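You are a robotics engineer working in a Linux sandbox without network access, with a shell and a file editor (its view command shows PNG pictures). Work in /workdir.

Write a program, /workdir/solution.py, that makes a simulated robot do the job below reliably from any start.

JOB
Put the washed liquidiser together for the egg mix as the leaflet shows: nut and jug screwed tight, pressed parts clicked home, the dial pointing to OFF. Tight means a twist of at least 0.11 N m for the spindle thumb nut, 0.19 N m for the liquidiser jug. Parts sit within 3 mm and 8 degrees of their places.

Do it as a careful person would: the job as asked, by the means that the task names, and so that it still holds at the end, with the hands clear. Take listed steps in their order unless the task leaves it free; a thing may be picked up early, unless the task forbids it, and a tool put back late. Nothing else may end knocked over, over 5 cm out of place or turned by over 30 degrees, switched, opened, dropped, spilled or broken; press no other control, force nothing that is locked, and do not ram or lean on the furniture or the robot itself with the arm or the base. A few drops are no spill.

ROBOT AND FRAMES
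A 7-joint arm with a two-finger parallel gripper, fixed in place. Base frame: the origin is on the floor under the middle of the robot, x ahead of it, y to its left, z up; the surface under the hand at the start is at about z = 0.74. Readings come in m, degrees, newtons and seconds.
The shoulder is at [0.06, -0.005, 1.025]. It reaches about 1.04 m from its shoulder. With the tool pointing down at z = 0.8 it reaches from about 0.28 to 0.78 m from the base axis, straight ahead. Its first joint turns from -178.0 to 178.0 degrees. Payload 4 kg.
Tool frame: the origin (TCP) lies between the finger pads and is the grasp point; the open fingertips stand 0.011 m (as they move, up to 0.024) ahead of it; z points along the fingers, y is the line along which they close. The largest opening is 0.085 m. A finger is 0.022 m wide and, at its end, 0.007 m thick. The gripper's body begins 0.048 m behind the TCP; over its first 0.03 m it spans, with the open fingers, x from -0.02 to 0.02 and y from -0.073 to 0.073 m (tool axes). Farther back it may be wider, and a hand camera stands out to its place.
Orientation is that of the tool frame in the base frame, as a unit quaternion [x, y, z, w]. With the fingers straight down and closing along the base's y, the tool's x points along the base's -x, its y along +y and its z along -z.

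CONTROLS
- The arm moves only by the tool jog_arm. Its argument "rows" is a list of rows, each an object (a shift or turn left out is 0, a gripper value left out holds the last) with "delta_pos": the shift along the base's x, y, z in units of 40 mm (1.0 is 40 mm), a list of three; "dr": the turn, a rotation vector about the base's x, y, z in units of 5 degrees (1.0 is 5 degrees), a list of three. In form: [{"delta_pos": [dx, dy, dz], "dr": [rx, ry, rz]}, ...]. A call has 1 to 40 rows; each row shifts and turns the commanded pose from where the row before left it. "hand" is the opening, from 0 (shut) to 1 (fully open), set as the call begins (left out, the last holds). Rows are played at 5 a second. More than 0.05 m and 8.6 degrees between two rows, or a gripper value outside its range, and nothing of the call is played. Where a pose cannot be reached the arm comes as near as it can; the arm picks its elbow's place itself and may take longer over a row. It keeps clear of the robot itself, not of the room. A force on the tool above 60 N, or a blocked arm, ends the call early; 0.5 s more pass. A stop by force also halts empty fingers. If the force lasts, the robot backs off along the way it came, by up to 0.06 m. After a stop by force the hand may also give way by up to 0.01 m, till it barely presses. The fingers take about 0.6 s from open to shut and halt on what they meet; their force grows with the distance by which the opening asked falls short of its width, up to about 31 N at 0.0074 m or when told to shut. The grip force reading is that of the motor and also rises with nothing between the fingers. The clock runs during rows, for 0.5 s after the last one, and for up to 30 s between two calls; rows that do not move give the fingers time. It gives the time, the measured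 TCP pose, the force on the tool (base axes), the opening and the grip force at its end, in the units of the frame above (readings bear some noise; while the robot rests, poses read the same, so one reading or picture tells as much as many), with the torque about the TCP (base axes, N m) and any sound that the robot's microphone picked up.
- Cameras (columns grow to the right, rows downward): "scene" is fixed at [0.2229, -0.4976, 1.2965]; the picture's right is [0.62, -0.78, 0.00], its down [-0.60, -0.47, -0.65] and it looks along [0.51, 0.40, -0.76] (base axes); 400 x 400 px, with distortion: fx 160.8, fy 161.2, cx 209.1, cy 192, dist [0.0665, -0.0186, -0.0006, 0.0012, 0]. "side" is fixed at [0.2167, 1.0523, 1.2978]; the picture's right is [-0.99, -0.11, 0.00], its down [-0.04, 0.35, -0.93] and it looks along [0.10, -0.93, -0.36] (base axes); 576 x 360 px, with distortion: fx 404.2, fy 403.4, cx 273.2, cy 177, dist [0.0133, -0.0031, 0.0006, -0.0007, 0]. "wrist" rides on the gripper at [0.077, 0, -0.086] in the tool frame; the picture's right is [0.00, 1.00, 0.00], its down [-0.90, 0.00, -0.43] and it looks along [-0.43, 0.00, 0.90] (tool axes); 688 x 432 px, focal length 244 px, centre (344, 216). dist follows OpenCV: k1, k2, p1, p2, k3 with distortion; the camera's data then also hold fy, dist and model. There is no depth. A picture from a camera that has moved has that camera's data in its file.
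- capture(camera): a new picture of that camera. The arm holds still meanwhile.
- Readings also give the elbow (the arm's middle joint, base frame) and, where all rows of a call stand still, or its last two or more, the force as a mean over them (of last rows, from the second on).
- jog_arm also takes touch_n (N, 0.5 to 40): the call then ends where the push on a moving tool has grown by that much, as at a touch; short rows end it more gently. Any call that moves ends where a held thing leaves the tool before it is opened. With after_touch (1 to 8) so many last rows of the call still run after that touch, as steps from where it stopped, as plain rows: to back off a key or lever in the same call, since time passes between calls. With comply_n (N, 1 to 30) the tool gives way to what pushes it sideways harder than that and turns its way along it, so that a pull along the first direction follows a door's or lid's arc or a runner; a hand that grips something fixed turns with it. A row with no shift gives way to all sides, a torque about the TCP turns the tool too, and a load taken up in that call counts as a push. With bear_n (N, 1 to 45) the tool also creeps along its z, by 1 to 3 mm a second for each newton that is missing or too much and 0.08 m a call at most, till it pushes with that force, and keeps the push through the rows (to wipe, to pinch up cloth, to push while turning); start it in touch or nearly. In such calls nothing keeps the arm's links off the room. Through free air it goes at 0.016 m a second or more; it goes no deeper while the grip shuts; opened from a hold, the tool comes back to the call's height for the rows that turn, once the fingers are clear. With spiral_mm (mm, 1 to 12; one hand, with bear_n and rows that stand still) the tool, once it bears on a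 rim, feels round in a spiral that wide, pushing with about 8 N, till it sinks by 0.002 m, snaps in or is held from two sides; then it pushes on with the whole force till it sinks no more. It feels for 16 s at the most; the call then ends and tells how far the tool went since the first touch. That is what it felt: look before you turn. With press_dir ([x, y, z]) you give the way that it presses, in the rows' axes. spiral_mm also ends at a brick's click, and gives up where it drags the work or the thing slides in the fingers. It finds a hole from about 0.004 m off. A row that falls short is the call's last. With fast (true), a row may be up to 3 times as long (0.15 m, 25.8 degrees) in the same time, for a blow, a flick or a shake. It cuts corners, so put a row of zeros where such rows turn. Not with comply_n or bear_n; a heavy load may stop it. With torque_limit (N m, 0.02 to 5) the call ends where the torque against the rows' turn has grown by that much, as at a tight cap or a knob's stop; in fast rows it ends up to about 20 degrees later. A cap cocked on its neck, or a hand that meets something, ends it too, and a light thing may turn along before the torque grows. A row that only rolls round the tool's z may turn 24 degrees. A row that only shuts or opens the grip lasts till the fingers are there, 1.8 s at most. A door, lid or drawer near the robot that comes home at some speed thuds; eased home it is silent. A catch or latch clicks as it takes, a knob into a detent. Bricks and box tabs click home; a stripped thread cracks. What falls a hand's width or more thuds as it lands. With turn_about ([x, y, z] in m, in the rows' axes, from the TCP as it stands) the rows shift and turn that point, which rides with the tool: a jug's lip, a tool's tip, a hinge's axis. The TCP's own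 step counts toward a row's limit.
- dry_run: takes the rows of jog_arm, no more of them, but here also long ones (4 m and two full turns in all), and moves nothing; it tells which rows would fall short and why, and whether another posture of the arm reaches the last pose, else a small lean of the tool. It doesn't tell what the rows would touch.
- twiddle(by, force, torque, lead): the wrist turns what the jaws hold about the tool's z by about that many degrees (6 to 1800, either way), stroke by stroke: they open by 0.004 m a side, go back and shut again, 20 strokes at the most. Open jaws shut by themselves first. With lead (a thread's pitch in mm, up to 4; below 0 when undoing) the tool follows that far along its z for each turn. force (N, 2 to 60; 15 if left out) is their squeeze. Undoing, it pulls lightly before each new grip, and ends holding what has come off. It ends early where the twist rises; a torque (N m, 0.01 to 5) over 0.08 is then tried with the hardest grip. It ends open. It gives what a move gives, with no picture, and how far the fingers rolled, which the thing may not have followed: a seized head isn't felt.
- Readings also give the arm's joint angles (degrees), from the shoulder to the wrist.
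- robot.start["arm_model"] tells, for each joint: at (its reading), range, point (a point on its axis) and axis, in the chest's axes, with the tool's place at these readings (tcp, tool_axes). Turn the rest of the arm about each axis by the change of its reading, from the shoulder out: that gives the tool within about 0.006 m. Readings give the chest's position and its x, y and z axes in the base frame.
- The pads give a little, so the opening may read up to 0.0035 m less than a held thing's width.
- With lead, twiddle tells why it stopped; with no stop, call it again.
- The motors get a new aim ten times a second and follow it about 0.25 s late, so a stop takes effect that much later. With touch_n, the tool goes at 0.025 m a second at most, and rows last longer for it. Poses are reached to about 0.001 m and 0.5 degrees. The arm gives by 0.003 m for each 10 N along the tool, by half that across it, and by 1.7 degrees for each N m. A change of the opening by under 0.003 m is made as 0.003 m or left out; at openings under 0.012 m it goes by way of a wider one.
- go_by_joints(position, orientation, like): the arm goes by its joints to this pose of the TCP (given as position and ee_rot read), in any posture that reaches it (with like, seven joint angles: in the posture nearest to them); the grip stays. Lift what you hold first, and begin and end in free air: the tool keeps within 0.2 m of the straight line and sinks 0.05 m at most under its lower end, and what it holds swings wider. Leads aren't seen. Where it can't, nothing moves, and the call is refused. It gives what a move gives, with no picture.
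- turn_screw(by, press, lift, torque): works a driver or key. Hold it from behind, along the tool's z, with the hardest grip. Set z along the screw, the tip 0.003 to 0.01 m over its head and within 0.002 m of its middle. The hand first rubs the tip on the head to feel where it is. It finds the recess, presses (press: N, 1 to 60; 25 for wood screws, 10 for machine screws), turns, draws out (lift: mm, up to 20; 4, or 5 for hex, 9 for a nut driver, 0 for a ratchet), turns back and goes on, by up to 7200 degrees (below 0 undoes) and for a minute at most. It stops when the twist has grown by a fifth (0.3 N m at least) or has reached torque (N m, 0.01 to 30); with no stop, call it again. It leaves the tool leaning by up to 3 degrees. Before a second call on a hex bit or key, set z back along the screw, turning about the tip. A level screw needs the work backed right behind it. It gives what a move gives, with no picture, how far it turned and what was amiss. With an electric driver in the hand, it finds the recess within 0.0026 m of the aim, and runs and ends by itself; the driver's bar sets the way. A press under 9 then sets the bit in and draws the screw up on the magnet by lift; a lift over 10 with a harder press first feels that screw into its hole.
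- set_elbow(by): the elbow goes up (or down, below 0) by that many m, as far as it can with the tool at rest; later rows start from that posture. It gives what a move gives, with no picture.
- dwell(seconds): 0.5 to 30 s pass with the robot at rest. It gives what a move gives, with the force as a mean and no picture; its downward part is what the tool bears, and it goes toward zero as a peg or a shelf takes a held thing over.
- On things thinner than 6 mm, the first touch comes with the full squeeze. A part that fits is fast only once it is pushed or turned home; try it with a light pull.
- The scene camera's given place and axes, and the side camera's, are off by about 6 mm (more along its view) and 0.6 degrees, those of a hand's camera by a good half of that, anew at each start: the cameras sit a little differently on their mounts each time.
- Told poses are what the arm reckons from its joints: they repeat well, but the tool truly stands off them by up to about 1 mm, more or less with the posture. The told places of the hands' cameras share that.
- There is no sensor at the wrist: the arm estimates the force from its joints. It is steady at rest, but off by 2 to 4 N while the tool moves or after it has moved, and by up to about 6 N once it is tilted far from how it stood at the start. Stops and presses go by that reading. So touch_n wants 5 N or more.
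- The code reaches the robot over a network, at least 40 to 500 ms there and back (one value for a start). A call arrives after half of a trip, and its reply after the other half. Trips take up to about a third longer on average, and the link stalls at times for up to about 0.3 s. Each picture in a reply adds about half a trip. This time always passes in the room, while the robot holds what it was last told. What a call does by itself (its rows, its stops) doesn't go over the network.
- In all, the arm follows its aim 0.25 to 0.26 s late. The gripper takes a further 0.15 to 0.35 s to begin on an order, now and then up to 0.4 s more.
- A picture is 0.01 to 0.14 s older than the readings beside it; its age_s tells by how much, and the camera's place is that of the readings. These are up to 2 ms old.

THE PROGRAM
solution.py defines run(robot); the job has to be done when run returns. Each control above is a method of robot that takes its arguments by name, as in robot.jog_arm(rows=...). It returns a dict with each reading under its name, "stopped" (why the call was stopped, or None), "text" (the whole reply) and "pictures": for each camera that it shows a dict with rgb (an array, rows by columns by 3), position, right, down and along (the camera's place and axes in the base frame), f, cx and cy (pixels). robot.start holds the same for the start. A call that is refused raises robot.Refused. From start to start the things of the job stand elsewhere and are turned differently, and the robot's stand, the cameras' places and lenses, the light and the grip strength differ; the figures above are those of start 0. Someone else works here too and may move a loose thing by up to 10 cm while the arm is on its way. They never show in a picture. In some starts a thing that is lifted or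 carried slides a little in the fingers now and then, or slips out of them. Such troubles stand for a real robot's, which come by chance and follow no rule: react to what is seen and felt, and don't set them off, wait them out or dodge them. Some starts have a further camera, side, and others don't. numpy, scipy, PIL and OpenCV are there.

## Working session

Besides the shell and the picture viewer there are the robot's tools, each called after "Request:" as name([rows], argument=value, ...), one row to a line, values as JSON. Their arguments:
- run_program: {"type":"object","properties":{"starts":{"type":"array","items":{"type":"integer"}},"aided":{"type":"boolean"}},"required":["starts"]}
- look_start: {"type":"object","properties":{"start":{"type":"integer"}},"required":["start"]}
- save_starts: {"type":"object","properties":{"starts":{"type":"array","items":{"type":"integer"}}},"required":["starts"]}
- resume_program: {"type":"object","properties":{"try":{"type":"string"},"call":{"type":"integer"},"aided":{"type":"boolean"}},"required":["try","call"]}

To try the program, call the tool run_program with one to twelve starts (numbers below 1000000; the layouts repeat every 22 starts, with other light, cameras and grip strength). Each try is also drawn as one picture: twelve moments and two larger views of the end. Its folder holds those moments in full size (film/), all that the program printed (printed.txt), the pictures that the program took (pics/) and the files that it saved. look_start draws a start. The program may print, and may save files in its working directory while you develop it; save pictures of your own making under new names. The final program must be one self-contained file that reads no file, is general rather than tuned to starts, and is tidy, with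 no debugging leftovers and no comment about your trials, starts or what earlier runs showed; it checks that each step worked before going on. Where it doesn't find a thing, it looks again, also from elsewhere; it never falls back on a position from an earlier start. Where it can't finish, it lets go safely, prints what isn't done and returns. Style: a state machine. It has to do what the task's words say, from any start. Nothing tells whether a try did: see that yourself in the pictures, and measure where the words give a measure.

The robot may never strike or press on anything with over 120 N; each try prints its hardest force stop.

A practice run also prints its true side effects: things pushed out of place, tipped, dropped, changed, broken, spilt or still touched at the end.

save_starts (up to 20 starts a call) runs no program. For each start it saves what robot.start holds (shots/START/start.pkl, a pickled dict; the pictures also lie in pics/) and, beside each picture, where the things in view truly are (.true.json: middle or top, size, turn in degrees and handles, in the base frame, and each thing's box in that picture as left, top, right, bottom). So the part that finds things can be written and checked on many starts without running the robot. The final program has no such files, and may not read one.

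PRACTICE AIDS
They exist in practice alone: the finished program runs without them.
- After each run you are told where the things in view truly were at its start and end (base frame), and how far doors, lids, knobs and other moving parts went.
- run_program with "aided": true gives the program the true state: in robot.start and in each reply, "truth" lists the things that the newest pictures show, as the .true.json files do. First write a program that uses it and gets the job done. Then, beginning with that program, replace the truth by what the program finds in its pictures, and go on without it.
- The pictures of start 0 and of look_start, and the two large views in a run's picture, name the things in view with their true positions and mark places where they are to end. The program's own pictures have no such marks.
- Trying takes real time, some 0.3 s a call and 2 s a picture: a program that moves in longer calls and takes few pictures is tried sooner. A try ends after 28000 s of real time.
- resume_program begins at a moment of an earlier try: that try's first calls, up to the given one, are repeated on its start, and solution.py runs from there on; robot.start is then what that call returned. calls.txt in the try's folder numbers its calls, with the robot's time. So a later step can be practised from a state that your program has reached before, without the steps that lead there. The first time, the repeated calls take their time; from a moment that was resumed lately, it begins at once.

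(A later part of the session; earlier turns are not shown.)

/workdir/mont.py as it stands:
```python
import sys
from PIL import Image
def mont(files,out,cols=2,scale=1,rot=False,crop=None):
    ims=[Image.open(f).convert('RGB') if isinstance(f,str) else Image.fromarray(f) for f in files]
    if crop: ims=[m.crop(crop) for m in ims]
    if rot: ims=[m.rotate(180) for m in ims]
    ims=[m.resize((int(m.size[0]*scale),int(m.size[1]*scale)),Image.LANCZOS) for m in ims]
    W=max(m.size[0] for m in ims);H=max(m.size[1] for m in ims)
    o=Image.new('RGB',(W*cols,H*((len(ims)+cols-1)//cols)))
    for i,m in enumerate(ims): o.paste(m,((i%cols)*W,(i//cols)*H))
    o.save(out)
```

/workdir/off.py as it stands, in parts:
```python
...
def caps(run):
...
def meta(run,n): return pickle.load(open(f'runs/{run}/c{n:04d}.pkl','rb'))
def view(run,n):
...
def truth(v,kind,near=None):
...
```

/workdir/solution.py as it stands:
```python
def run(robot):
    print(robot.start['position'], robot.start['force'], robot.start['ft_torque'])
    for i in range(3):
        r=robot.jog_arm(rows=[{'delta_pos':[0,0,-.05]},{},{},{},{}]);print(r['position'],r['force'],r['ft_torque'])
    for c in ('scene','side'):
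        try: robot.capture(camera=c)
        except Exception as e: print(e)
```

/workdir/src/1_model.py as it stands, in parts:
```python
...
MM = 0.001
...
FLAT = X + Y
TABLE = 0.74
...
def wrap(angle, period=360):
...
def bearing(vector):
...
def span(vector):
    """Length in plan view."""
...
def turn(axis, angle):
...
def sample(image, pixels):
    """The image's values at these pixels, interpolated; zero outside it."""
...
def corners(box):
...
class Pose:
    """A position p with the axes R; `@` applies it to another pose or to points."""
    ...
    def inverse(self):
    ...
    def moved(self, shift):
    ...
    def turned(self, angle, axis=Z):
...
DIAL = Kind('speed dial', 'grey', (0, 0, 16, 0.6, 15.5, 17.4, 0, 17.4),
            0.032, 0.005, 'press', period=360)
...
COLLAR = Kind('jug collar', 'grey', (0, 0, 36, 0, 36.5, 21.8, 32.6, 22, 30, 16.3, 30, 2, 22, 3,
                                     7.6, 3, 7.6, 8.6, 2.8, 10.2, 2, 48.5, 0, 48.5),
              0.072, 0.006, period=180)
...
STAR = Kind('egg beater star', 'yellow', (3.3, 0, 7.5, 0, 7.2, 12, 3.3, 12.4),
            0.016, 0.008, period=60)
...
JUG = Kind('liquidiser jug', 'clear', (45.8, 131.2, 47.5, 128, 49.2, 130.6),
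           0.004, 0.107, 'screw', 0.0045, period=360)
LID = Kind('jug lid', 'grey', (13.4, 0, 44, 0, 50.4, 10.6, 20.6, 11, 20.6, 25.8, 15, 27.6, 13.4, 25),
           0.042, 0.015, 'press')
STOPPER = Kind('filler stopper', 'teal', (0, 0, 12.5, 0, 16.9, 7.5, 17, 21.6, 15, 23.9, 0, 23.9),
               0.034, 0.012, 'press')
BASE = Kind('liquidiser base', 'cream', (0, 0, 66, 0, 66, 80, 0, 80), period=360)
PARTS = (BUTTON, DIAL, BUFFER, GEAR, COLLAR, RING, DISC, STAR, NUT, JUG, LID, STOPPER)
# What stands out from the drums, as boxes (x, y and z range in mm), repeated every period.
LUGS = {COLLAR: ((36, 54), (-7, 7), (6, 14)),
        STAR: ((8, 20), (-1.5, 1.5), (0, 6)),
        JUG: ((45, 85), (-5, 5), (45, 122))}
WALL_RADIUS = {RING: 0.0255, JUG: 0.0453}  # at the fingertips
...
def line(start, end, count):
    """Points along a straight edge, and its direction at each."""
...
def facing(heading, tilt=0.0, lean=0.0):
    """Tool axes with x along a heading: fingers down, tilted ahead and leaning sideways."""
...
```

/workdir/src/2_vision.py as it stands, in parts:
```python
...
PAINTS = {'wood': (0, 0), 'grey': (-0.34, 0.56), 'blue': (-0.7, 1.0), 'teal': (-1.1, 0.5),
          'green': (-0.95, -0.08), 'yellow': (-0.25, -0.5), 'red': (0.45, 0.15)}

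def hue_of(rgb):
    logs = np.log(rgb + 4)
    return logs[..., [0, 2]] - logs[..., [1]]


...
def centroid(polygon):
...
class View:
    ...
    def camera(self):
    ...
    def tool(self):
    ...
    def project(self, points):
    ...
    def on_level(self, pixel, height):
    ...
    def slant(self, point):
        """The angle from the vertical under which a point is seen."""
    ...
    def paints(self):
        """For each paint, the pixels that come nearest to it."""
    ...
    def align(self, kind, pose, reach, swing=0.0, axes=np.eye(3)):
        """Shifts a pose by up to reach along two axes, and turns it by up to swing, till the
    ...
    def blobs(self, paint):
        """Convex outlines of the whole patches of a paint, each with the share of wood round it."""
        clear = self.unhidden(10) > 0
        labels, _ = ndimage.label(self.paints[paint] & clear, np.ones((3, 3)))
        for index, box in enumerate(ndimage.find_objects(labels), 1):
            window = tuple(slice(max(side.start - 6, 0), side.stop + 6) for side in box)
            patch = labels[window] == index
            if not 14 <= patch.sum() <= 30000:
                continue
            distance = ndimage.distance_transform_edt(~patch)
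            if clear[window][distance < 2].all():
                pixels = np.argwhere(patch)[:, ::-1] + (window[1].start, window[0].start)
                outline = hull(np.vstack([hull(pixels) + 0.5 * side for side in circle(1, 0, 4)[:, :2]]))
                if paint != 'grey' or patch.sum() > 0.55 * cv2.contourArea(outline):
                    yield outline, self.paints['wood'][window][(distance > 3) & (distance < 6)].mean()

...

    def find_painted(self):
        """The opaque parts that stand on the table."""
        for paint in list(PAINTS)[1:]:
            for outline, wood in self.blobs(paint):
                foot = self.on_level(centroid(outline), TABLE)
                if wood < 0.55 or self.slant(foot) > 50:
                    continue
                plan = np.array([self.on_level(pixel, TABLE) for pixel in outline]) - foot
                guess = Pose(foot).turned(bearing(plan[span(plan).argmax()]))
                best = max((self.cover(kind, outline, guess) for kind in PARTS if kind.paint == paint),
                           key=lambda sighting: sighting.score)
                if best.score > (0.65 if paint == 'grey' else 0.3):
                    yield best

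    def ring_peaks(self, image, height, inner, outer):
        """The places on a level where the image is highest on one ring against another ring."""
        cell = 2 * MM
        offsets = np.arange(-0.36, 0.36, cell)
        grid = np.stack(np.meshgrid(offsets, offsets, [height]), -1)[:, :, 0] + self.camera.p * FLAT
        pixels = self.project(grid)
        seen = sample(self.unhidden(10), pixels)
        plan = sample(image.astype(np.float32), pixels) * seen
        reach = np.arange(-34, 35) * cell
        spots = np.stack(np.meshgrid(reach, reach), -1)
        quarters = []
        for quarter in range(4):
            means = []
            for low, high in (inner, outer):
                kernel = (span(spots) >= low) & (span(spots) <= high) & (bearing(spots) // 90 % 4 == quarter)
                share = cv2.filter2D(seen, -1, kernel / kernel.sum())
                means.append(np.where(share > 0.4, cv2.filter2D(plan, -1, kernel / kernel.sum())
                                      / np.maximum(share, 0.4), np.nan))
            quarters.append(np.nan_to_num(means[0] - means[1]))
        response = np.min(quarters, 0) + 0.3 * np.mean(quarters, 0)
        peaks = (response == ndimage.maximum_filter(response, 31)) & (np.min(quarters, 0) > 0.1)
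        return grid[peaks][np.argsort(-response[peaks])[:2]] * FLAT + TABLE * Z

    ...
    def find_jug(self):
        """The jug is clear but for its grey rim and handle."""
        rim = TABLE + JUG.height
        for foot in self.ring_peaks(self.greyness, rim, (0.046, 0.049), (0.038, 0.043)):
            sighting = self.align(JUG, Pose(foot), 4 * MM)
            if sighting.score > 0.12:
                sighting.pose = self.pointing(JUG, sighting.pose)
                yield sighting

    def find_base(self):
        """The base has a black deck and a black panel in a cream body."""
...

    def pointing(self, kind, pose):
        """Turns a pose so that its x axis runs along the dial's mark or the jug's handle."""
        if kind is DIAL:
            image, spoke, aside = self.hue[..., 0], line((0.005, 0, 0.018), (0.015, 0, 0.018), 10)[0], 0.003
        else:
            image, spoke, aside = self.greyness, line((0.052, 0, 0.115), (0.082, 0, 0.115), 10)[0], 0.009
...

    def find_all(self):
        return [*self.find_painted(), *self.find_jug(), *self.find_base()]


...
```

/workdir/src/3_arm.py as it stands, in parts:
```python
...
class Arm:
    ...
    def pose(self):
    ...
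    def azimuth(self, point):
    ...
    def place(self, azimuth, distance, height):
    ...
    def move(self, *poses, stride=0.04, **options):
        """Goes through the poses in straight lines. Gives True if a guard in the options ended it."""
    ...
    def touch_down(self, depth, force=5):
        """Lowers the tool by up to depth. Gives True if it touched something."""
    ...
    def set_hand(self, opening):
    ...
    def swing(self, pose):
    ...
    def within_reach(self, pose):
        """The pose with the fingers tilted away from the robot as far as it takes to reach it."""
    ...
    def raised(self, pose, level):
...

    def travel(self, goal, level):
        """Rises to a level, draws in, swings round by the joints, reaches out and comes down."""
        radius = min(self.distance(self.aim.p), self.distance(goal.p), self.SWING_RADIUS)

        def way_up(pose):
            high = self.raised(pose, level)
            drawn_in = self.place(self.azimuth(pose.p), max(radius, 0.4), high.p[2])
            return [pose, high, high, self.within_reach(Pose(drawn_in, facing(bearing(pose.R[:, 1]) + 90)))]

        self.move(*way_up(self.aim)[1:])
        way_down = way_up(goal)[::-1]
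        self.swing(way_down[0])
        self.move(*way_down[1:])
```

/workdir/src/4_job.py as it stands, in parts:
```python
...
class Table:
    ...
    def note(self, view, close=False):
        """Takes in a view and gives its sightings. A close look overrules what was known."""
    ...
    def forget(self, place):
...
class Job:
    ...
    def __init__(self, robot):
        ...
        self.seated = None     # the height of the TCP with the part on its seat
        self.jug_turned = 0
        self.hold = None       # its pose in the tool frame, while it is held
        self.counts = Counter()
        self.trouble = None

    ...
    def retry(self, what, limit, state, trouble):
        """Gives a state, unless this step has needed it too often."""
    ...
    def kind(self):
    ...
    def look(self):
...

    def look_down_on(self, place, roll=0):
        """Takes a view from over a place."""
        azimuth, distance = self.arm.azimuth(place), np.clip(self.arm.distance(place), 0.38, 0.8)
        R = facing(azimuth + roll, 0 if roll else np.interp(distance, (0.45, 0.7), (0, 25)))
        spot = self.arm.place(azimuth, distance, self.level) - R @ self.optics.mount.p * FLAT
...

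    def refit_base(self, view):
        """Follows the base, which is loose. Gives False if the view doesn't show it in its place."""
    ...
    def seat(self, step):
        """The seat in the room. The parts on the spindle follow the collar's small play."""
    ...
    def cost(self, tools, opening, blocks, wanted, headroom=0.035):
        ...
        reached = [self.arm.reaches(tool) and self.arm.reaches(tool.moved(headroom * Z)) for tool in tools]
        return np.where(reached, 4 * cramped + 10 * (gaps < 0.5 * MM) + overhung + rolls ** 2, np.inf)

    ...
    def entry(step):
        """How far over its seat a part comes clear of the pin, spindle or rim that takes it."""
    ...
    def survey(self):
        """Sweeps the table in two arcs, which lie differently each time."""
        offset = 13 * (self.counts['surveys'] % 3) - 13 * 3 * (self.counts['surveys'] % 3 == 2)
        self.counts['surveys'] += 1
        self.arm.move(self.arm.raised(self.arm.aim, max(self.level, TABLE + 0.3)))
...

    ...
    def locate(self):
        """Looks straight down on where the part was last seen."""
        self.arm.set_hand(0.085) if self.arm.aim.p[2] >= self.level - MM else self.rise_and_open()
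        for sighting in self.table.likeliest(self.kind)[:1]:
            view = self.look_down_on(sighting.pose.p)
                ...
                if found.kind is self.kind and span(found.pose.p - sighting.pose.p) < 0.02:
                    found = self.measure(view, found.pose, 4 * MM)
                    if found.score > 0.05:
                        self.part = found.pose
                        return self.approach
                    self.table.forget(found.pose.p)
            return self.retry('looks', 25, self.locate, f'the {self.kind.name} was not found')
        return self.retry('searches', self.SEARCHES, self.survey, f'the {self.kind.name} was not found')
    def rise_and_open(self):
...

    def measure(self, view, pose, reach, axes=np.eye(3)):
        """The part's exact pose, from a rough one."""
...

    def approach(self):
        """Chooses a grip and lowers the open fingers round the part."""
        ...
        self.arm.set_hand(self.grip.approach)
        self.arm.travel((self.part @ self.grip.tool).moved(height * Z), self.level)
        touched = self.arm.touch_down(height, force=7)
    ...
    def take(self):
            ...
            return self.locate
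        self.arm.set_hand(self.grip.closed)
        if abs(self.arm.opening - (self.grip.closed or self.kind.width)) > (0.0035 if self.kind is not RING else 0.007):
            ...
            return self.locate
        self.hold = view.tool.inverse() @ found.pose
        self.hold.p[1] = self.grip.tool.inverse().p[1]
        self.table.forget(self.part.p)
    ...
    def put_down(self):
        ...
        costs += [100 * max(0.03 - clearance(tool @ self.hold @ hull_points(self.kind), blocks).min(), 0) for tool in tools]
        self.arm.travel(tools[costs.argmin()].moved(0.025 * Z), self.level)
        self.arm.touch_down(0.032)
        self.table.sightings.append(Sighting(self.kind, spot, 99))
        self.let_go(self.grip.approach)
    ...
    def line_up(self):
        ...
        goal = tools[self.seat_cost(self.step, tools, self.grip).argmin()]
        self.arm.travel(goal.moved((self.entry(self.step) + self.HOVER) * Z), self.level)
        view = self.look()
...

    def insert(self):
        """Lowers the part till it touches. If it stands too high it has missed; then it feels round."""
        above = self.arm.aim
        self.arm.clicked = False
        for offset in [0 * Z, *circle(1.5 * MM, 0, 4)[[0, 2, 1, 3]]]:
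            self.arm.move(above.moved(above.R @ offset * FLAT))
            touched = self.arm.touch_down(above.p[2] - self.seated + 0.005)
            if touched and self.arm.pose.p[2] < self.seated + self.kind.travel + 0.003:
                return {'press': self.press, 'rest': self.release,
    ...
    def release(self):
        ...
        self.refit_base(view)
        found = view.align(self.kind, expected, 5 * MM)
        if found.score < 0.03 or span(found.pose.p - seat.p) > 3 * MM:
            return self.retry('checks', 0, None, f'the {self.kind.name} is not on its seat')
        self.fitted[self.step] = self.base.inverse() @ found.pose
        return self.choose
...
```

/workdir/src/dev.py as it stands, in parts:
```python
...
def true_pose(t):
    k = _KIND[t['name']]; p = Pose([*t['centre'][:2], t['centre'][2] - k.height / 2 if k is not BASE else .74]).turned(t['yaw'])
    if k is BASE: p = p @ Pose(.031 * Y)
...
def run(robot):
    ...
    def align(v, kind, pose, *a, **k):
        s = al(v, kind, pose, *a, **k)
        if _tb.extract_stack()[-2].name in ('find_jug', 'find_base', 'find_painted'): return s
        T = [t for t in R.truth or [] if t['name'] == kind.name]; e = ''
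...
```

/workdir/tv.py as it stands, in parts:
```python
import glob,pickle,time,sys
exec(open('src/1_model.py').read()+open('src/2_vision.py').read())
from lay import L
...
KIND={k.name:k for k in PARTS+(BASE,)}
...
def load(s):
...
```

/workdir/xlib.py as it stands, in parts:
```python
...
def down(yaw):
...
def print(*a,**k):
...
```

View /workdir/v/a.png

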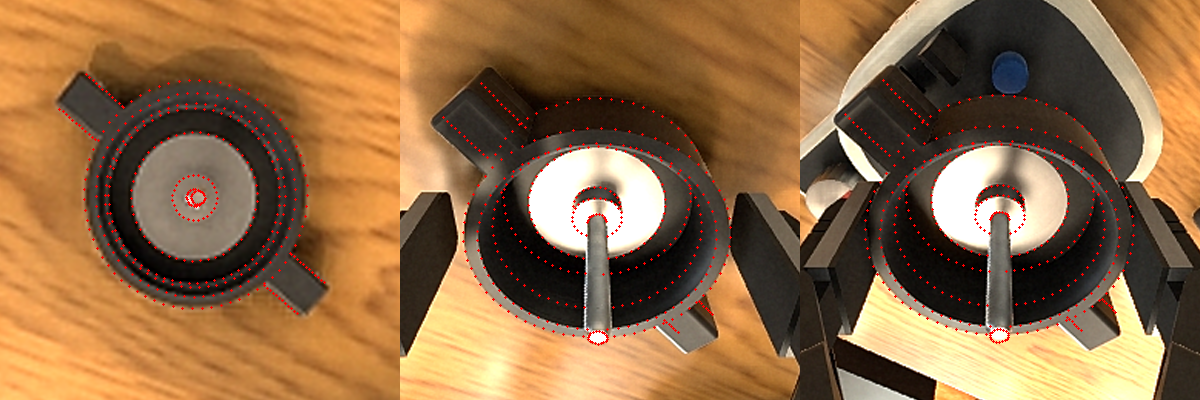

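```bash
cd /workdir && python - <<'EOF'
s=open('src/1_model.py').read()
s=s.replace("COLLAR: ((36, 54), (-7, 7), (6, 14))","COLLAR: ((36, 54), (-5.8, 5.8), (4, 21.5))").replace("STAR: ((8, 20), (-1.5, 1.5), (0, 6))","STAR: ((8, 20), (-1.3, 1.3), (0, 5))")
open('src/1_model.py','w').write(s)
s=open('src/2_vision.py').read()
a=s.index("    def pointing(self");b=s.index("    def find_all(self")
s=s[:a]+'''    def along_handle(self, jug):
        """Turns the jug's pose so that its x axis runs along the handle."""
        spoke = line((0.052, 0, 0.115), (0.082, 0, 0.115), 10)[0]
        probes = np.array([jug.turned(angle) @ [spoke, spoke + 0.009 * Y, spoke - 0.009 * Y]
                           for angle in range(360)])
        on, left, right = sample(self.greyness, self.project(probes)).mean(2).T
        return jug.turned(ndimage.gaussian_filter1d(2 * on - left - right, 2, mode='wrap').argmax())

    def along_mark(self, dial):
        """Turns the dial's pose so that its x axis runs along the red mark. None if it shows none."""
        spots = corners([np.arange(-15, 15, 0.25)] * 2 + [[0]]) * MM
        spots = spots[span(spots) < 0.014]
        redness = sample(self.hue, self.project(dial @ (spots + DIAL.height * Z)))[:, 0]
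        redness -= np.median(redness)
        if redness.max() < 0.3:
            return None
        weights = np.maximum(redness - redness.max() / 2, 0)
        axis = np.linalg.eigh(np.cov(spots.T, aweights=weights))[1][:, -1]
        return dial.turned(bearing(axis * (weights @ spots @ axis)))

'''+s[b:]
s=s.replace("self.pointing(JUG, sighting.pose)","self.along_handle(sighting.pose)")
open('src/2_vision.py','w').write(s)
EOF
cat > ev.py <<'EOF'
from off import *
res={}
rng=np.random.default_rng(0)
for r in sys.argv[1:]:
  for n in caps(r):
    d=meta(r,n)
    if d['state'] in('survey','find_base'): continue
    v=view(r,n);k=v.J['step'].kind;ax=turn(Z,bearing(v.tool.R[:,1])+90)
    t=truth(v,k,v.camera.p*FLAT+.74*Z if v.state=='locate' else v.tool@(.03*Z))
    if t is None: continue
    if v.state in('locate','take'): t.p[2]=.74
    if v.state=='line_up': t.p[2]=(v.tool@v.J['hold']).p[2]
    if v.state=='release': t.p[2]=v.J['step'].seat[2]+.74
    s=v.align(k,t,.004,{STAR:4,COLLAR:4}.get(k,0));e=(s.pose.p-t.p)@ax*1000;bs=0
    if k is DIAL: s.pose=v.along_mark(s.pose)
    if v.state in('line_up','release'):
        tb=truth(v,BASE);b=v.align(BASE,tb,.004,2);e-=(b.pose.p-tb.p)@ax*1000;bs=b.score
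    if v.state=='take': e=(s.pose.p-v.J['part'].p)@ax*1000
    neg=v.align(k,t.moved(ax[:,0]*(2*k.radius+.01)),.006).score
    res.setdefault((k.name.split()[-1],v.state),[]).append((s.score,neg,e[0],e[1],wrap(s.pose.yaw-t.yaw,k.period) if k.period else 0,bs))
for (k,st),a in res.items():
    a=np.array(a);print(f'{k:8}{st:8}{len(a):3} score {a[:,0].min():.2f}..{a[:,0].max():.2f} neg {a[:,1].max():.2f} x {a[:,2].mean():.1f}±{a[:,2].std():.1f} y {a[:,3].mean():.1f}±{a[:,3].std():.1f}',f'yaw {a[:,4].min():.1f}..{a[:,4].max():.1f}' if a[:,4].any() else '',f'base {a[:,5].min():.2f}' if a[:,5].any() else '')
EOF
python ev.py 020_start14 020_start1 020_start4 020_start10
```

```text
button  locate    4 score 0.27..0.29 neg 0.05 x -0.0±0.5 y 0.2±0.9  
button  take      4 score 0.16..0.21 neg 0.02 x 0.1±0.6 y 0.1±0.7  
button  line_up   4 score 0.10..0.13 neg 0.10 x -0.3±0.5 y 0.3±1.0  base 0.12
button  release   4 score 0.22..0.24 neg 0.13 x -0.7±0.4 y 0.1±0.9  base 0.21
dial    locate   13 score 0.35..0.40 neg 0.03 x -0.4±0.5 y -0.5±0.5 yaw -1.4..0.4 
dial    take      6 score 0.20..0.32 neg 0.03 x 0.1±0.4 y -0.1±0.2 yaw -0.7..0.4 
dial    line_up   5 score 0.11..0.21 neg 0.06 x -0.6±1.0 y 0.6±0.8 yaw -2.4..0.4 base 0.11
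dial    release   4 score 0.23..0.34 neg 0.04 x -0.3±0.7 y -0.1±0.7 yaw -0.7..-0.2 base 0.23
buffer  locate   47 score 0.30..0.37 neg 0.05 x -0.1±0.4 y -0.1±0.8  
buffer  take     44 score 0.22..0.30 neg 0.05 x -0.0±0.3 y 0.1±0.3  
buffer  line_up  44 score 0.09..0.16 neg 0.09 x -1.0±0.5 y -0.0±0.3  base 0.29
buffer  release   8 score 0.21..0.27 neg 0.10 x -0.4±0.4 y 0.2±0.5  base 0.37
gear    locate    3 score 0.17..0.20 neg 0.03 x -0.1±0.4 y 0.8±0.3  
gear    take      2 score 0.20..0.24 neg 0.02 x -37.9±38.2 y 2.2±2.3  
gear    line_up   1 score 0.17..0.17 neg 0.05 x 0.3±0.0 y -0.8±0.0  base 0.19
gear    release   1 score 0.31..0.31 neg 0.02 x -0.1±0.0 y -0.1±0.0  base 0.34
collar  locate    1 score 0.20..0.20 neg 0.01 x 0.6±0.0 y 1.7±0.0 yaw 0.4..0.4 
collar  take      1 score 0.23..0.23 neg 0.01 x -1.7±0.0 y -1.2±0.0 yaw 0.3..0.3 
collar  line_up   1 score 0.21..0.21 neg 0.01 x -1.4±0.0 y -0.8±0.0 yaw 0.2..0.2 base 0.18
collar  release   1 score 0.24..0.24 neg 0.01 x -1.0±0.0 y -0.5±0.0 yaw 0.6..0.6 base 0.32
ring    locate    1 score 0.25..0.25 neg 0.02 x 1.1±0.0 y 1.7±0.0  
ring    take      1 score 0.15..0.15 neg 0.01 x -0.4±0.0 y -0.3±0.0  
ring    line_up   1 score 0.17..0.17 neg 0.01 x -0.6±0.0 y -0.5±0.0  base 0.16
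ring    release   1 score 0.31..0.31 neg 0.01 x 0.3±0.0 y 0.1±0.0  base 0.27
disc    locate    1 score 0.22..0.22 neg 0.02 x 0.8±0.0 y 0.7±0.0  
disc    take      1 score 0.27..0.27 neg 0.01 x 0.1±0.0 y -0.2±0.0  
disc    line_up   1 score 0.18..0.18 neg 0.03 x 0.3±0.0 y -0.5±0.0  base 0.19
disc    release   1 score 0.25..0.25 neg 0.04 x 0.5±0.0 y -1.0±0.0  base 0.27
star    locate    1 score 0.28..0.28 neg 0.03 x 0.1±0.0 y 1.6±0.0  
star    take      1 score 0.22..0.22 neg 0.04 x 0.4±0.0 y -0.3±0.0  
star    line_up   1 score 0.20..0.20 neg 0.03 x 0.0±0.0 y -0.6±0.0 yaw -1.2..-1.2 base 0.18
star    release   1 score 0.16..0.16 neg 0.03 x 0.4±0.0 y -0.4±0.0 yaw -0.3..-0.3 base 0.29
nut     locate    1 score 0.28..0.28 neg 0.03 x -0.1±0.0 y 0.5±0.0  
nut     take      1 score 0.20..0.20 neg 0.01 x 0.1±0.0 y -0.6±0.0  
nut     line_up   1 score 0.10..0.10 neg 0.13 x -0.2±0.0 y -0.2±0.0  base 0.37
nut     release   1 score 0.31..0.31 neg 0.10 x -0.6±0.0 y -0.1±0.0  base 0.42
stopper locate    2 score 0.33..0.34 neg 0.01 x -0.3±0.4 y 1.2±0.3  
lid     locate    2 score 0.24..0.26 neg 0.01 x -0.2±0.1 y 0.3±0.2  
jug     locate    1 score 0.23..0.23 neg 0.01 x 0.8±0.0 y 0.8±0.0  
jug     take      1 score 0.15..0.15 neg 0.01 x 0.2±0.0 y -0.8±0.0  
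jug     line_up   1 score 0.10..0.10 neg 0.01 x -0.1±0.0 y 0.9±0.0  base 0.38
jug     release   1 score 0.18..0.18 neg 0.02 x 0.1±0.0 y -0.3±0.0  base 0.39
lid     take      1 score 0.21..0.21 neg 0.00 x 0.5±0.0 y -0.4±0.0  
lid     line_up   1 score 0.21..0.21 neg 0.01 x 0.6±0.0 y 0.7±0.0  base 0.11
lid     release   1 score 0.22..0.22 neg 0.01 x 0.4±0.0 y 0.2±0.0  base 0.11
stopper take      1 score 0.26..0.26 neg 0.02 x 0.2±0.0 y 0.0±0.0  
stopper line_up   1 score 0.20..0.20 neg 0.08 x -0.1±0.0 y 0.7±0.0  base 0.13
stopper release   1 score 0.27..0.27 neg 0.09 x -0.4±0.0 y 0.4±0.0  base 0.12
```

```bash
cd /workdir && cat > tv2.py <<'EOF'
from tv import *
from multiprocessing import Pool
def one(s):
    V,T=load(s);t0=time.time();n=np.zeros(len(T),int);good=[];bad=[]
    for i,v in enumerate(V):
        for g in v.find_all():
            e=v.align(g.kind,g.pose,.003,{STAR:30,COLLAR:10}.get(g.kind,0)).score
            d=[span(p.p-g.pose.p) if k is g.kind else 9 for k,p in T];j=np.argmin(d)
            if d[j]<.017: n[j]+=1;good.append((g.kind.name,g.score,e))
            else:
                d=[span(p.p-g.pose.p) for k,p in T];j=np.argmin(d);bad.append((g.kind.name,s,i,round(float(g.score),2),round(float(e),2),T[j][0].name.split()[-1] if d[j]<.03 else ''))
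    return good,bad,(s,round(time.time()-t0,1),[(k.name,int(m)) for (k,p),m in zip(T,n) if m<2])
R=Pool(4).map(one,range(12))
print([r[2] for r in R])
for k in KIND:
    a=[g[1:] for r in R for g in r[0] if g[0]==k];b=[g[1:] for r in R for g in r[1] if g[0]==k]
    print(k,len(a),np.percentile(a,[0,10,50],axis=0).T.round(2).tolist(),'bad',len(b),sorted(b,key=lambda b:-b[3])[:6])
EOF
nproc; OMP_NUM_THREADS=1 python tv2.py
```

```text
2
[(0, 52.6, [('seal ring', 1), ('speed dial', 1)]), (1, 47.8, [('seal ring', 1), ('rubber buffer', 1), ('rubber buffer', 1)]), (2, 48.1, [('speed dial', 1)]), (3, 51.6, [('liquidiser base', 1), ('frothing disc', 1), ('liquidiser jug', 1), ('speed dial', 1), ('rubber buffer', 1)]), (4, 42.5, [('egg beater star', 1), ('liquidiser jug', 0)]), (5, 41.5, [('drive gear', 1), ('filler stopper', 1), ('speed dial', 1), ('rubber buffer', 1), ('pulse button', 1), ('rubber buffer', 1)]), (6, 42.1, [('seal ring', 1), ('liquidiser jug', 1), ('speed dial', 1), ('rubber buffer', 1)]), (7, 42.6, [('frothing disc', 1), ('liquidiser jug', 1), ('speed dial', 1)]), (8, 40.1, [('jug collar', 1), ('spindle thumb nut', 1), ('rubber buffer', 1), ('rubber buffer', 1)]), (9, 41.4, [('rubber buffer', 1), ('rubber buffer', 1), ('liquidiser jug', 0), ('jug lid', 0), ('speed dial', 1)]), (10, 38.7, [('speed dial', 1)]), (11, 38.2, [('seal ring', 1), ('liquidiser jug', 0)])]
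pulse button 44 [[0.54, 0.73, 0.85], [0.18, 0.19, 0.22]] bad 0 []
speed dial 18 [[0.78, 0.84, 0.91], [0.21, 0.23, 0.28]] bad 19 [(1, 3, 0.8, 0.13, 'disc'), (0, 0, 0.68, 0.04, ''), (0, 7, 0.85, 0.04, ''), (1, 8, 0.79, 0.04, ''), (2, 7, 0.75, 0.04, ''), (3, 9, 0.76, 0.04, '')]
rubber buffer 157 [[0.36, 0.46, 0.61], [0.19, 0.22, 0.24]] bad 0 []
drive gear 46 [[0.81, 0.89, 0.93], [0.11, 0.13, 0.15]] bad 0 []
jug collar 46 [[0.81, 0.84, 0.9], [0.13, 0.15, 0.16]] bad 14 [(7, 0, 0.68, 0.03, ''), (0, 8, 0.69, 0.02, ''), (3, 9, 0.68, 0.02, ''), (9, 5, 0.9, 0.02, ''), (0, 1, 0.83, 0.01, ''), (0, 9, 0.7, 0.01, '')]
seal ring 32 [[0.88, 0.9, 0.93], [0.17, 0.18, 0.21]] bad 0 []
frothing disc 42 [[0.77, 0.83, 0.88], [0.12, 0.15, 0.18]] bad 36 [(8, 9, 0.84, 0.13, ''), (0, 2, 0.79, 0.11, 'dial'), (2, 2, 0.78, 0.11, 'dial'), (6, 9, 0.77, 0.11, ''), (7, 8, 0.74, 0.11, 'dial'), (8, 8, 0.79, 0.11, '')]
egg beater star 51 [[0.49, 0.79, 0.88], [0.09, 0.11, 0.14]] bad 50 [(7, 0, 0.45, 0.06, 'button'), (0, 0, 0.33, 0.05, ''), (7, 7, 0.35, 0.05, 'button'), (7, 9, 0.31, 0.05, 'button'), (9, 2, 0.31, 0.05, 'button'), (1, 0, 0.35, 0.04, '')]
spindle thumb nut 44 [[0.82, 0.87, 0.89], [0.18, 0.18, 0.19]] bad 65 [(3, 2, 0.82, 0.23, 'buffer'), (2, 6, 0.71, 0.21, 'buffer'), (6, 3, 0.69, 0.21, 'buffer'), (7, 1, 0.67, 0.21, 'buffer'), (7, 1, 0.67, 0.21, 'buffer'), (0, 3, 0.73, 0.2, 'buffer')]
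liquidiser jug 18 [[0.15, 0.16, 0.18], [0.15, 0.16, 0.18]] bad 0 []
jug lid 38 [[0.9, 0.94, 0.97], [0.19, 0.21, 0.24]] bad 1 [(9, 3, 0.79, 0.03, '')]
filler stopper 41 [[0.75, 0.78, 0.85], [0.18, 0.24, 0.27]] bad 0 []
liquidiser base 27 [[0.36, 0.38, 0.45], [0.36, 0.38, 0.45]] bad 0 []
```

```bash
cd /workdir && python - <<'EOF'
def sub(s,a,b):
    assert s.count(a)==1,(s.count(a),a)
    return s.replace(a,b)
def between(s,a,b,new):
    i=s.index(a);j=s.index(b,i);return s[:i]+new+s[j:]
open('ed.py','w').write('''
class F:
    def __init__(s,n): s.n=[f for f in __import__('glob').glob('/workdir/src/*.py') if f.split('/')[-1].startswith(n)][0]; s.s=open(s.n).read()
    def sub(s,a,b):
        assert s.s.count(a)==1,(s.s.count(a),a)
        s.s=s.s.replace(a,b); s.w()
    def between(s,a,b,new):
        assert s.s.count(a)==1,(s.s.count(a),a)
        i=s.s.index(a);j=s.s.index(b,i+1);s.s=s.s[:i]+new+s.s[j:]; s.w()
    def w(s): open(s.n,'w').write(s.s)
''')
from ed import F
f=F('2')
f.between("    def find_painted(self):","    def ring_peaks",'''    def find_painted(self):
        """The opaque parts that stand on the table."""
        for paint in list(PAINTS)[1:]:
            for outline, wood in self.blobs(paint):
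                foot = self.on_level(centroid(outline), TABLE)
                if wood < 0.55 or self.slant(foot) > 50:
                    continue
                plan = np.array([self.on_level(pixel, TABLE) for pixel in outline]) - foot
                guess = Pose(foot).turned(bearing(plan[span(plan).argmax()]))
                covers = [self.cover(kind, outline, guess) for kind in PARTS if kind.paint == paint]
                fits = [self.align(cover.kind, cover.pose, 3 * MM, SWINGS.get(cover.kind, 0))
                        for cover in covers if cover.score > (0.65 if paint == 'grey' else 0.3)]
                best = max(fits, key=lambda sighting: sighting.score, default=None)
                if best and best.score > 0.08:
                    yield best

''')
f.sub('''                if paint != 'grey' or patch.sum() > 0.55 * cv2.contourArea(outline):
''','''                fringe = paint == 'grey' and (patch.sum() < 0.55 * cv2.contourArea(outline) or (
                    self.paints['blue'][window][distance < 2].sum() > 0.15 * patch.sum()))
                if not fringe:
''')
f.sub("def hue_of(rgb):","SWINGS = {STAR: 30, COLLAR: 10}  # how far a first guess at a part's turn may be off\n\n\ndef hue_of(rgb):")
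f.sub("0.15)}\n\n\nSWINGS","0.15)}\nSWINGS")
f=F('3')
f.between("    def travel(self","        radius = min",'''    def travel(self, goal, level):
        """Rises to a level, draws in, swings round by the joints, reaches out and comes down gently.
        Gives True if the tool touched something on the way down."""
''')
f.between("        def way_up(pose):","\n" if 0 else "        self.move(*way_down[1:])",'''        def way_up(pose):
            high = self.raised(pose, level)
            drawn_in = self.place(self.azimuth(pose.p), max(radius, 0.4), high.p[2])
            return high, self.within_reach(Pose(drawn_in, facing(bearing(pose.R[:, 1]) + 90)))

        high, drawn_in = way_up(self.aim)
        self.move(high, high, drawn_in)
        high, drawn_in = way_up(goal)
        self.swing(drawn_in)
        self.move(high)
''')
f.sub("        self.move(*way_down[1:])","        return self.move(goal, touch_n=12)")
f=F('4')
f.sub("        self.jug_turned = 0\n","        self.jug_turned = 0\n        self.barred = []       # tool poses on the way to which the hand touched something\n")
f.sub('''        return np.where(reached, 4 * cramped + 10 * (gaps < 0.5 * MM) + overhung + rolls ** 2, np.inf)''',
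'''        barred = [sum(span(tool.p - old.p) < 0.02 and tool.R[:, 0] @ old.R[:, 0] > 0.9 for old in self.barred)
                  for tool in tools]
        return np.where(reached, 4 * cramped + 10 * (gaps < 0.5 * MM) + overhung + rolls ** 2
                        + np.multiply(3, barred), np.inf)''')
f.sub("        offset = 13 * (self.counts['surveys'] % 3) - 13 * 3 * (self.counts['surveys'] % 3 == 2)\n","        offset = (0, 13, -13)[self.counts['surveys'] % 3]\n")
f.sub("        self.arm.set_hand(0.085) if self.arm.aim.p[2] >= self.level - MM else self.rise_and_open()\n","        if self.arm.opening < 0.08:\n            self.rise_and_open()\n")
f.sub('''                    found = self.measure(view, found.pose, 4 * MM)
                    if found.score > 0.05:
                        self.part = found.pose
                        return self.approach
                    self.table.forget(found.pose.p)
''','''                    self.part = self.measure(view, found.pose, 2 * MM)
                    if self.part:
                        return self.approach
                    self.table.forget(found.pose.p)
''')
f.between("    def measure(self","    def approach",'''    def measure(self, view, pose, reach):
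        """The part's exact pose from a rough one, or None if it isn't there. The reach is along
        the tool's x and y."""
        axes = turn(Z, bearing(view.tool.R[:, 1]) + 90)
        sighting = view.align(self.kind, pose, reach, 4 if self.kind in SWINGS else 0, axes)
        if sighting.score < 0.065:
            return None
        return view.along_mark(sighting.pose) if self.kind is DIAL else sighting.pose

''')
f.between("        self.arm.travel((self.part @ self.grip.tool).moved","        self.arm.set_hand(self.grip.closed)",'''        tool = self.part @ self.grip.tool
        touched = self.arm.travel(tool.moved(height * Z), self.level) or self.arm.touch_down(height, force=7)
        if touched:
            self.barred.append(tool)
        return self.retry('grips', self.ATTEMPTS, self.locate if touched else self.take,
                          f'the {self.kind.name} could not be fitted')

    def take(self):
        """Makes sure that the part is still between the fingers, and grips it."""
        view = self.look()
        found = self.measure(view, self.part, 6 * MM)
        if not found or span(found.p - self.part.p) > 3 * MM:
            return self.locate
''')
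f.sub("view.tool.inverse() @ found.pose\n","view.tool.inverse() @ found\n")
f.sub('''        self.arm.travel(tools[costs.argmin()].moved(0.025 * Z), self.level)
        self.arm.touch_down(0.032)
''','''        tool = tools[costs.argmin()]
        if self.arm.travel(tool.moved(0.025 * Z), self.level):
            self.table.note(self.look_down_on(spot.p), close=True)
            return self.retry('places', 3, self.put_down, f'no free place for the {self.kind.name}')
        self.arm.touch_down(0.032)
''')
f.between("        self.arm.travel(goal.moved((self.entry","    def insert(self)",'''        if self.arm.travel(goal.moved((self.entry(self.step) + self.HOVER) * Z), self.level):
            return self.follow_base
        view = self.look()
        if not self.refit_base(view) and self.kind not in (LID, STOPPER):
            return self.follow_base
        expected = view.tool @ self.hold
        held = self.measure(view, expected, (7 * MM, 3 * MM if self.kind in WALL_RADIUS else 0))
        if not held or span(held.p - expected.p) > 2.5 * MM or abs(wrap(held.yaw - expected.yaw)) > 6:
            return self.put_down
        # One view can't tell a slide across the fingers from one along them, so half of it counts.
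        held = held.moved((expected.p - held.p) / 2)
        seat = self.seat(self.step)
        spin = wrap(seat.yaw - held.yaw, self.kind.period) if self.kind in (DIAL, COLLAR) else 0
        self.arm.move(self.arm.aim.moved((seat.p - held.p) * FLAT).turned(spin))
        self.seated = self.arm.aim.p[2] + seat.p[2] - held.p[2]
        return self.insert

    def follow_base(self):
        """The base isn't where it was: looks for it from above."""
        for sighting in self.look_down_on(self.base.p).find_base():
            self.base = sighting.pose
        return self.retry('follows', 3, self.line_up, 'the liquidiser base was lost')

''')
f.sub("        self.arm.clicked = False\n        for offset","        self.arm.clicked, self.jug_turned = False, 0\n        for offset")
f.sub("self.seated + self.kind.travel + 0.003:","self.seated + self.kind.travel + 0.004:")
f.sub('''        found = view.align(self.kind, expected, 5 * MM)
        if found.score < 0.03 or span(found.pose.p - seat.p) > 3 * MM:''','''        found = self.measure(view, expected, 5 * MM)
        if not found or span(found.p - self.seat(self.step).p) > 3 * MM:''')
f.sub("self.base.inverse() @ found.pose","self.base.inverse() @ found")
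f.sub("    def look_down_on(self, place, roll=0):","    def look_down_on(self, place):")
f.sub("facing(azimuth + roll, 0 if roll else np.interp(","facing(azimuth, np.interp(")
f=F('dev')
f.sub("if _tb.extract_stack()[-2].name in ('find_jug', 'find_base', 'find_painted'): return s","if {x.name for x in _tb.extract_stack()[-3:]} & {'find_jug', 'find_base', 'find_painted'} and _tb.extract_stack()[-2].name != 'calibrate': return s")
f.sub("t['centre'][2] - k.height / 2 if k","t['foot_top_z'][0] if k")
EOF
cat > sm.py <<'EOF'
"""compact summary of dev runs: python sm.py 022"""
import sys,glob,re
AB=dict(begin='',survey='S',find_base='B',choose='',locate='l',approach='a',take='t',line_up='u',insert='i',press='p',release='r',put_down='PUT',lost='LOST',screw_nut='n',screw_jug='j',regrip_jug='g',back_off='BACK',report='',follow_base='FOLLOW')
for d in sorted(glob.glob(f'runs/{sys.argv[1]}*')):
    out=[];last=None;ex=[]
    for l in open(d+'/log.txt'):
        w=l.split()
        if l.startswith('STATE'):
            k=w[2] if w[2]!='call' else '';n=w[w.index('call')+1];a=AB.get(w[1],w[1].upper())
            if w[1]=='choose' or (k!=last): 
                if w[1]!='choose': out.append(f' {k}@{n}:')
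                last=k if w[1]!='choose' else None
            out.append(a if not a.isupper() or len(a)==1 else f'<{a}{n}>')
            if 'touch' in w and (w[1]!='release' or out[-2][0]=='i'): out[-1]+=f"({w[w.index('touch')+1]})"
            if 'turned' in w and w[1]=='release': out[-1]+=f"[{w[-1]}]"
        elif re.search('REFUSED|left the tool|thud|crack|out of reach|blocked|above 60',l): ex.append(re.sub(r' F \[.*j \[[^]]*\]','',l.strip())[:200])
        elif l.startswith(('END','CRASH')) or not l.startswith('   ') or 'Error' in l: ex.append(l.strip()[:150])
    print(d[5:],''.join(out));[print('    ',e) for e in ex[-8:]]
EOF
./build.sh dev
```

```text
(no output)
```

Request:
run_program(starts=[9,11,15,20], aided=true)

```text
start 9: the program ran to its end; ended at 721 s after 383 calls; force stops 0; side effects: none; picture: runs/022_start9/film.png
truly, at the start (base frame, m): liquidiser base middle [0.437, -0.549, 0.798], turned -45.0 degrees; jug collar middle [0.738, -0.29, 0.765], turned 123.0 degrees; seal ring middle [0.51, -0.156, 0.744], turned 118.0 degrees; frothing disc middle [0.714, -0.144, 0.746], turned 152.0 degrees; egg beater star middle [0.579, -0.349, 0.746], turned -144.0 degrees; drive gear middle [0.422, -0.223, 0.746], turned 120.0 degrees; rubber buffer middle [0.292, -0.325, 0.746], turned 12.0 degrees; rubber buffer middle [0.311, -0.208, 0.746], turned 149.0 degrees; rubber buffer middle [0.335, -0.36, 0.746], turned 142.0 degrees; rubber buffer middle [0.294, -0.437, 0.746], turned 72.0 degrees; spindle thumb nut middle [0.542, -0.397, 0.748], turned 9.0 degrees; liquidiser jug middle [0.17, -0.74, 0.806], turned -34.0 degrees; jug lid middle [0.022, -0.826, 0.754], turned 156.0 degrees; filler stopper middle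 [0.388, -0.404, 0.752], turned 161.0 degrees; speed dial middle [0.263, -0.593, 0.749], turned 41.0 degrees; pulse button middle [0.325, -0.512, 0.747], turned -40.0 degrees
truly, at the end (base frame, m): liquidiser base middle [0.437, -0.549, 0.798], turned -45.0 degrees; jug collar middle [0.738, -0.29, 0.765], turned 123.0 degrees; seal ring middle [0.51, -0.156, 0.744], turned 118.0 degrees; frothing disc middle [0.714, -0.144, 0.746], turned 152.0 degrees; egg beater star middle [0.579, -0.349, 0.746], turned -144.0 degrees; drive gear middle [0.422, -0.223, 0.746], turned 120.0 degrees; rubber buffer middle [0.47, -0.391, 0.746], turned -39.0 degrees; rubber buffer middle [0.459, -0.559, 0.832], turned 155.0 degrees; rubber buffer middle [0.459, -0.494, 0.832], turned 145.0 degrees; rubber buffer middle [0.427, -0.527, 0.833], turned 70.0 degrees; spindle thumb nut middle [0.542, -0.397, 0.748], turned 9.0 degrees; liquidiser jug middle [0.17, -0.74, 0.806], turned -34.0 degrees; jug lid middle [0.022, -0.826, 0.754], turned 156.0 degrees; filler stopper middle [0.388, -0.404, 0.752], turned 161.0 degrees; speed dial middle [0.376, -0.583, 0.793], turned -45.0 degrees; pulse button middle [0.411, -0.619, 0.792], turned -91.0 degrees
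Stopped: the rubber buffer could not be fitted. Not fitted: rubber buffer, drive gear, jug collar, seal ring, frothing disc, egg beater star, spindle thumb nut, liquidiser jug, jug lid, filler stopper.

start 11: the program ran to its end; ended at 719 s after 321 calls; force stops 0; side effects: none; picture: runs/022_start11/film.png
truly, at the start (base frame, m): liquidiser base middle [0.386, -0.591, 0.798], turned 126.0 degrees; jug collar middle [0.638, -0.442, 0.765], turned -127.0 degrees; seal ring middle [0.294, -0.191, 0.744], turned -100.0 degrees; frothing disc middle [0.733, -0.267, 0.746], turned -172.0 degrees; egg beater star middle [0.635, -0.173, 0.746], turned 15.0 degrees; drive gear middle [0.499, -0.24, 0.746], turned 71.0 degrees; rubber buffer middle [0.662, -0.277, 0.746], turned -124.0 degrees; rubber buffer middle [0.509, -0.193, 0.746], turned -111.0 degrees; rubber buffer middle [0.272, -0.378, 0.746], turned -89.0 degrees; rubber buffer middle [0.552, -0.198, 0.746], turned 67.0 degrees; spindle thumb nut middle [0.454, -0.461, 0.748], turned -123.0 degrees; liquidiser jug middle [0.443, -0.848, 0.806], turned -32.0 degrees; jug lid middle [0.136, -0.686, 0.754], turned 139.0 degrees; filler stopper middle [0.161, -0.57, 0.752], turned 32.0 degrees; speed dial middle [0.257, -0.694, 0.749], turned -20.0 degrees
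truly, at the end (base frame, m): liquidiser base middle [0.386, -0.591, 0.798], turned 126.0 degrees; jug collar middle [0.638, -0.442, 0.765], turned -127.0 degrees; seal ring middle [0.294, -0.191, 0.744], turned -100.0 degrees; frothing disc middle [0.733, -0.267, 0.746], turned -172.0 degrees; egg beater star middle [0.635, -0.173, 0.746], turned 15.0 degrees; drive gear middle [0.499, -0.24, 0.746], turned 71.0 degrees; rubber buffer middle [0.662, -0.277, 0.746], turned -124.0 degrees; rubber buffer middle [0.509, -0.193, 0.746], turned -111.0 degrees; rubber buffer middle [0.272, -0.378, 0.746], turned -89.0 degrees; rubber buffer middle [0.552, -0.198, 0.746], turned 67.0 degrees; spindle thumb nut middle [0.454, -0.461, 0.748], turned -123.0 degrees; liquidiser jug middle [0.443, -0.848, 0.806], turned -32.0 degrees; jug lid middle [0.136, -0.686, 0.754], turned 139.0 degrees; filler stopper middle [0.161, -0.57, 0.752], turned 32.0 degrees; speed dial middle [0.257, -0.694, 0.749], turned -20.0 degrees; pulse button middle [0.36, -0.47, 0.747], turned -67.0 degrees
Stopped: the pulse button could not be fitted. Not fitted: pulse button, speed dial, rubber buffer, rubber buffer, rubber buffer, rubber buffer, drive gear, jug collar, seal ring, frothing disc, egg beater star, spindle thumb nut, liquidiser jug, jug lid, filler stopper.

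start 15: the program ran to its end; ended at 1512 s after 612 calls; force stops 0; side effects: none; picture: runs/022_start15/film.png
truly, at the start (base frame, m): liquidiser base middle [0.43, -0.512, 0.798], turned -127.0 degrees; jug collar middle [0.647, -0.427, 0.765], turned 55.0 degrees; seal ring middle [0.726, -0.283, 0.744], turned 88.0 degrees; frothing disc middle [0.48, -0.201, 0.746], turned 144.0 degrees; egg beater star middle [0.396, -0.3, 0.746], turned -49.0 degrees; drive gear middle [0.564, -0.239, 0.746], turned -30.0 degrees; rubber buffer middle [0.582, -0.483, 0.746], turned -158.0 degrees; rubber buffer middle [0.522, -0.28, 0.746], turned -150.0 degrees; rubber buffer middle [0.708, -0.182, 0.746], turned -54.0 degrees; spindle thumb nut middle [0.533, -0.455, 0.748], turned 160.0 degrees; liquidiser jug middle [0.33, -0.834, 0.806], turned -164.0 degrees; jug lid middle [0.189, -0.714, 0.754], turned 150.0 degrees; filler stopper middle [0.301, -0.367, 0.752], turned -19.0 degrees; speed dial middle [0.338, -0.583, 0.749], turned -65.0 degrees; pulse button middle [0.484, -0.413, 0.747], turned -38.0 degrees
truly, at the end (base frame, m): liquidiser base middle [0.433, -0.509, 0.798], turned -131.0 degrees; jug collar middle [0.456, -0.53, 0.863], turned 48.0 degrees; seal ring middle [0.457, -0.529, 0.847], turned 44.0 degrees; frothing disc middle [0.456, -0.53, 0.857], turned 117.0 degrees; egg beater star middle [0.457, -0.53, 0.87], turned -73.0 degrees; drive gear middle [0.456, -0.53, 0.831], turned -48.0 degrees; spindle thumb nut middle [0.456, -0.53, 0.885], turned 96.0 degrees; liquidiser jug middle [0.444, -0.544, 0.918], turned -131.0 degrees; jug lid middle [0.456, -0.53, 0.99], turned -179.0 degrees; filler stopper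 middle [0.456, -0.53, 1.007], turned -17.0 degrees; speed dial middle [0.394, -0.45, 0.793], turned -132.0 degrees; pulse button middle [0.361, -0.488, 0.792], turned -167.0 degrees
The liquidiser is put together.

start 20: the program ran to its end; ended at 1192 s after 516 calls; force stops 0; side effects: none; picture: runs/022_start20/film.png
truly, at the start (base frame, m): liquidiser base middle [0.472, 0.004, 0.798], turned -164.0 degrees; jug collar middle [0.65, 0.105, 0.765], turned -86.0 degrees; seal ring middle [0.547, 0.333, 0.744], turned -90.0 degrees; frothing disc middle [0.628, 0.272, 0.746], turned 75.0 degrees; egg beater star middle [0.745, 0.052, 0.746], turned 47.0 degrees; drive gear middle [0.346, 0.255, 0.746], turned -100.0 degrees; rubber buffer middle [0.349, 0.061, 0.746], turned -176.0 degrees; spindle thumb nut middle [0.705, 0.273, 0.748], turned -61.0 degrees; liquidiser jug middle [0.743, -0.245, 0.806], turned -74.0 degrees; jug lid middle [0.472, -0.366, 0.754], turned 104.0 degrees; filler stopper middle [0.597, -0.22, 0.752], turned 83.0 degrees; speed dial middle [0.601, -0.025, 0.749], turned 33.0 degrees; pulse button middle [0.646, -0.089, 0.747], turned -60.0 degrees
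truly, at the end (base frame, m): liquidiser base middle [0.472, 0.004, 0.798], turned -164.0 degrees; jug collar middle [0.483, -0.026, 0.863], turned -165.0 degrees; seal ring middle [0.484, -0.025, 0.847], turned -136.0 degrees; frothing disc middle [0.483, -0.025, 0.857], turned 26.0 degrees; egg beater star middle [0.483, -0.025, 0.87], turned 5.0 degrees; drive gear middle [0.481, -0.026, 0.831], turned -124.0 degrees; spindle thumb nut middle [0.483, -0.026, 0.885], turned -32.0 degrees; liquidiser jug middle [0.465, -0.03, 0.918], turned -165.0 degrees; jug lid middle [0.483, -0.026, 0.99], turned 142.0 degrees; filler stopper middle [0.483, -0.026, 1.007], turned 103.0 degrees; speed dial middle [0.472, 0.074, 0.793], turned -163.0 degrees; pulse button middle [0.424, 0.06, 0.792], turned -94.0 degrees
The liquidiser is put together.
```

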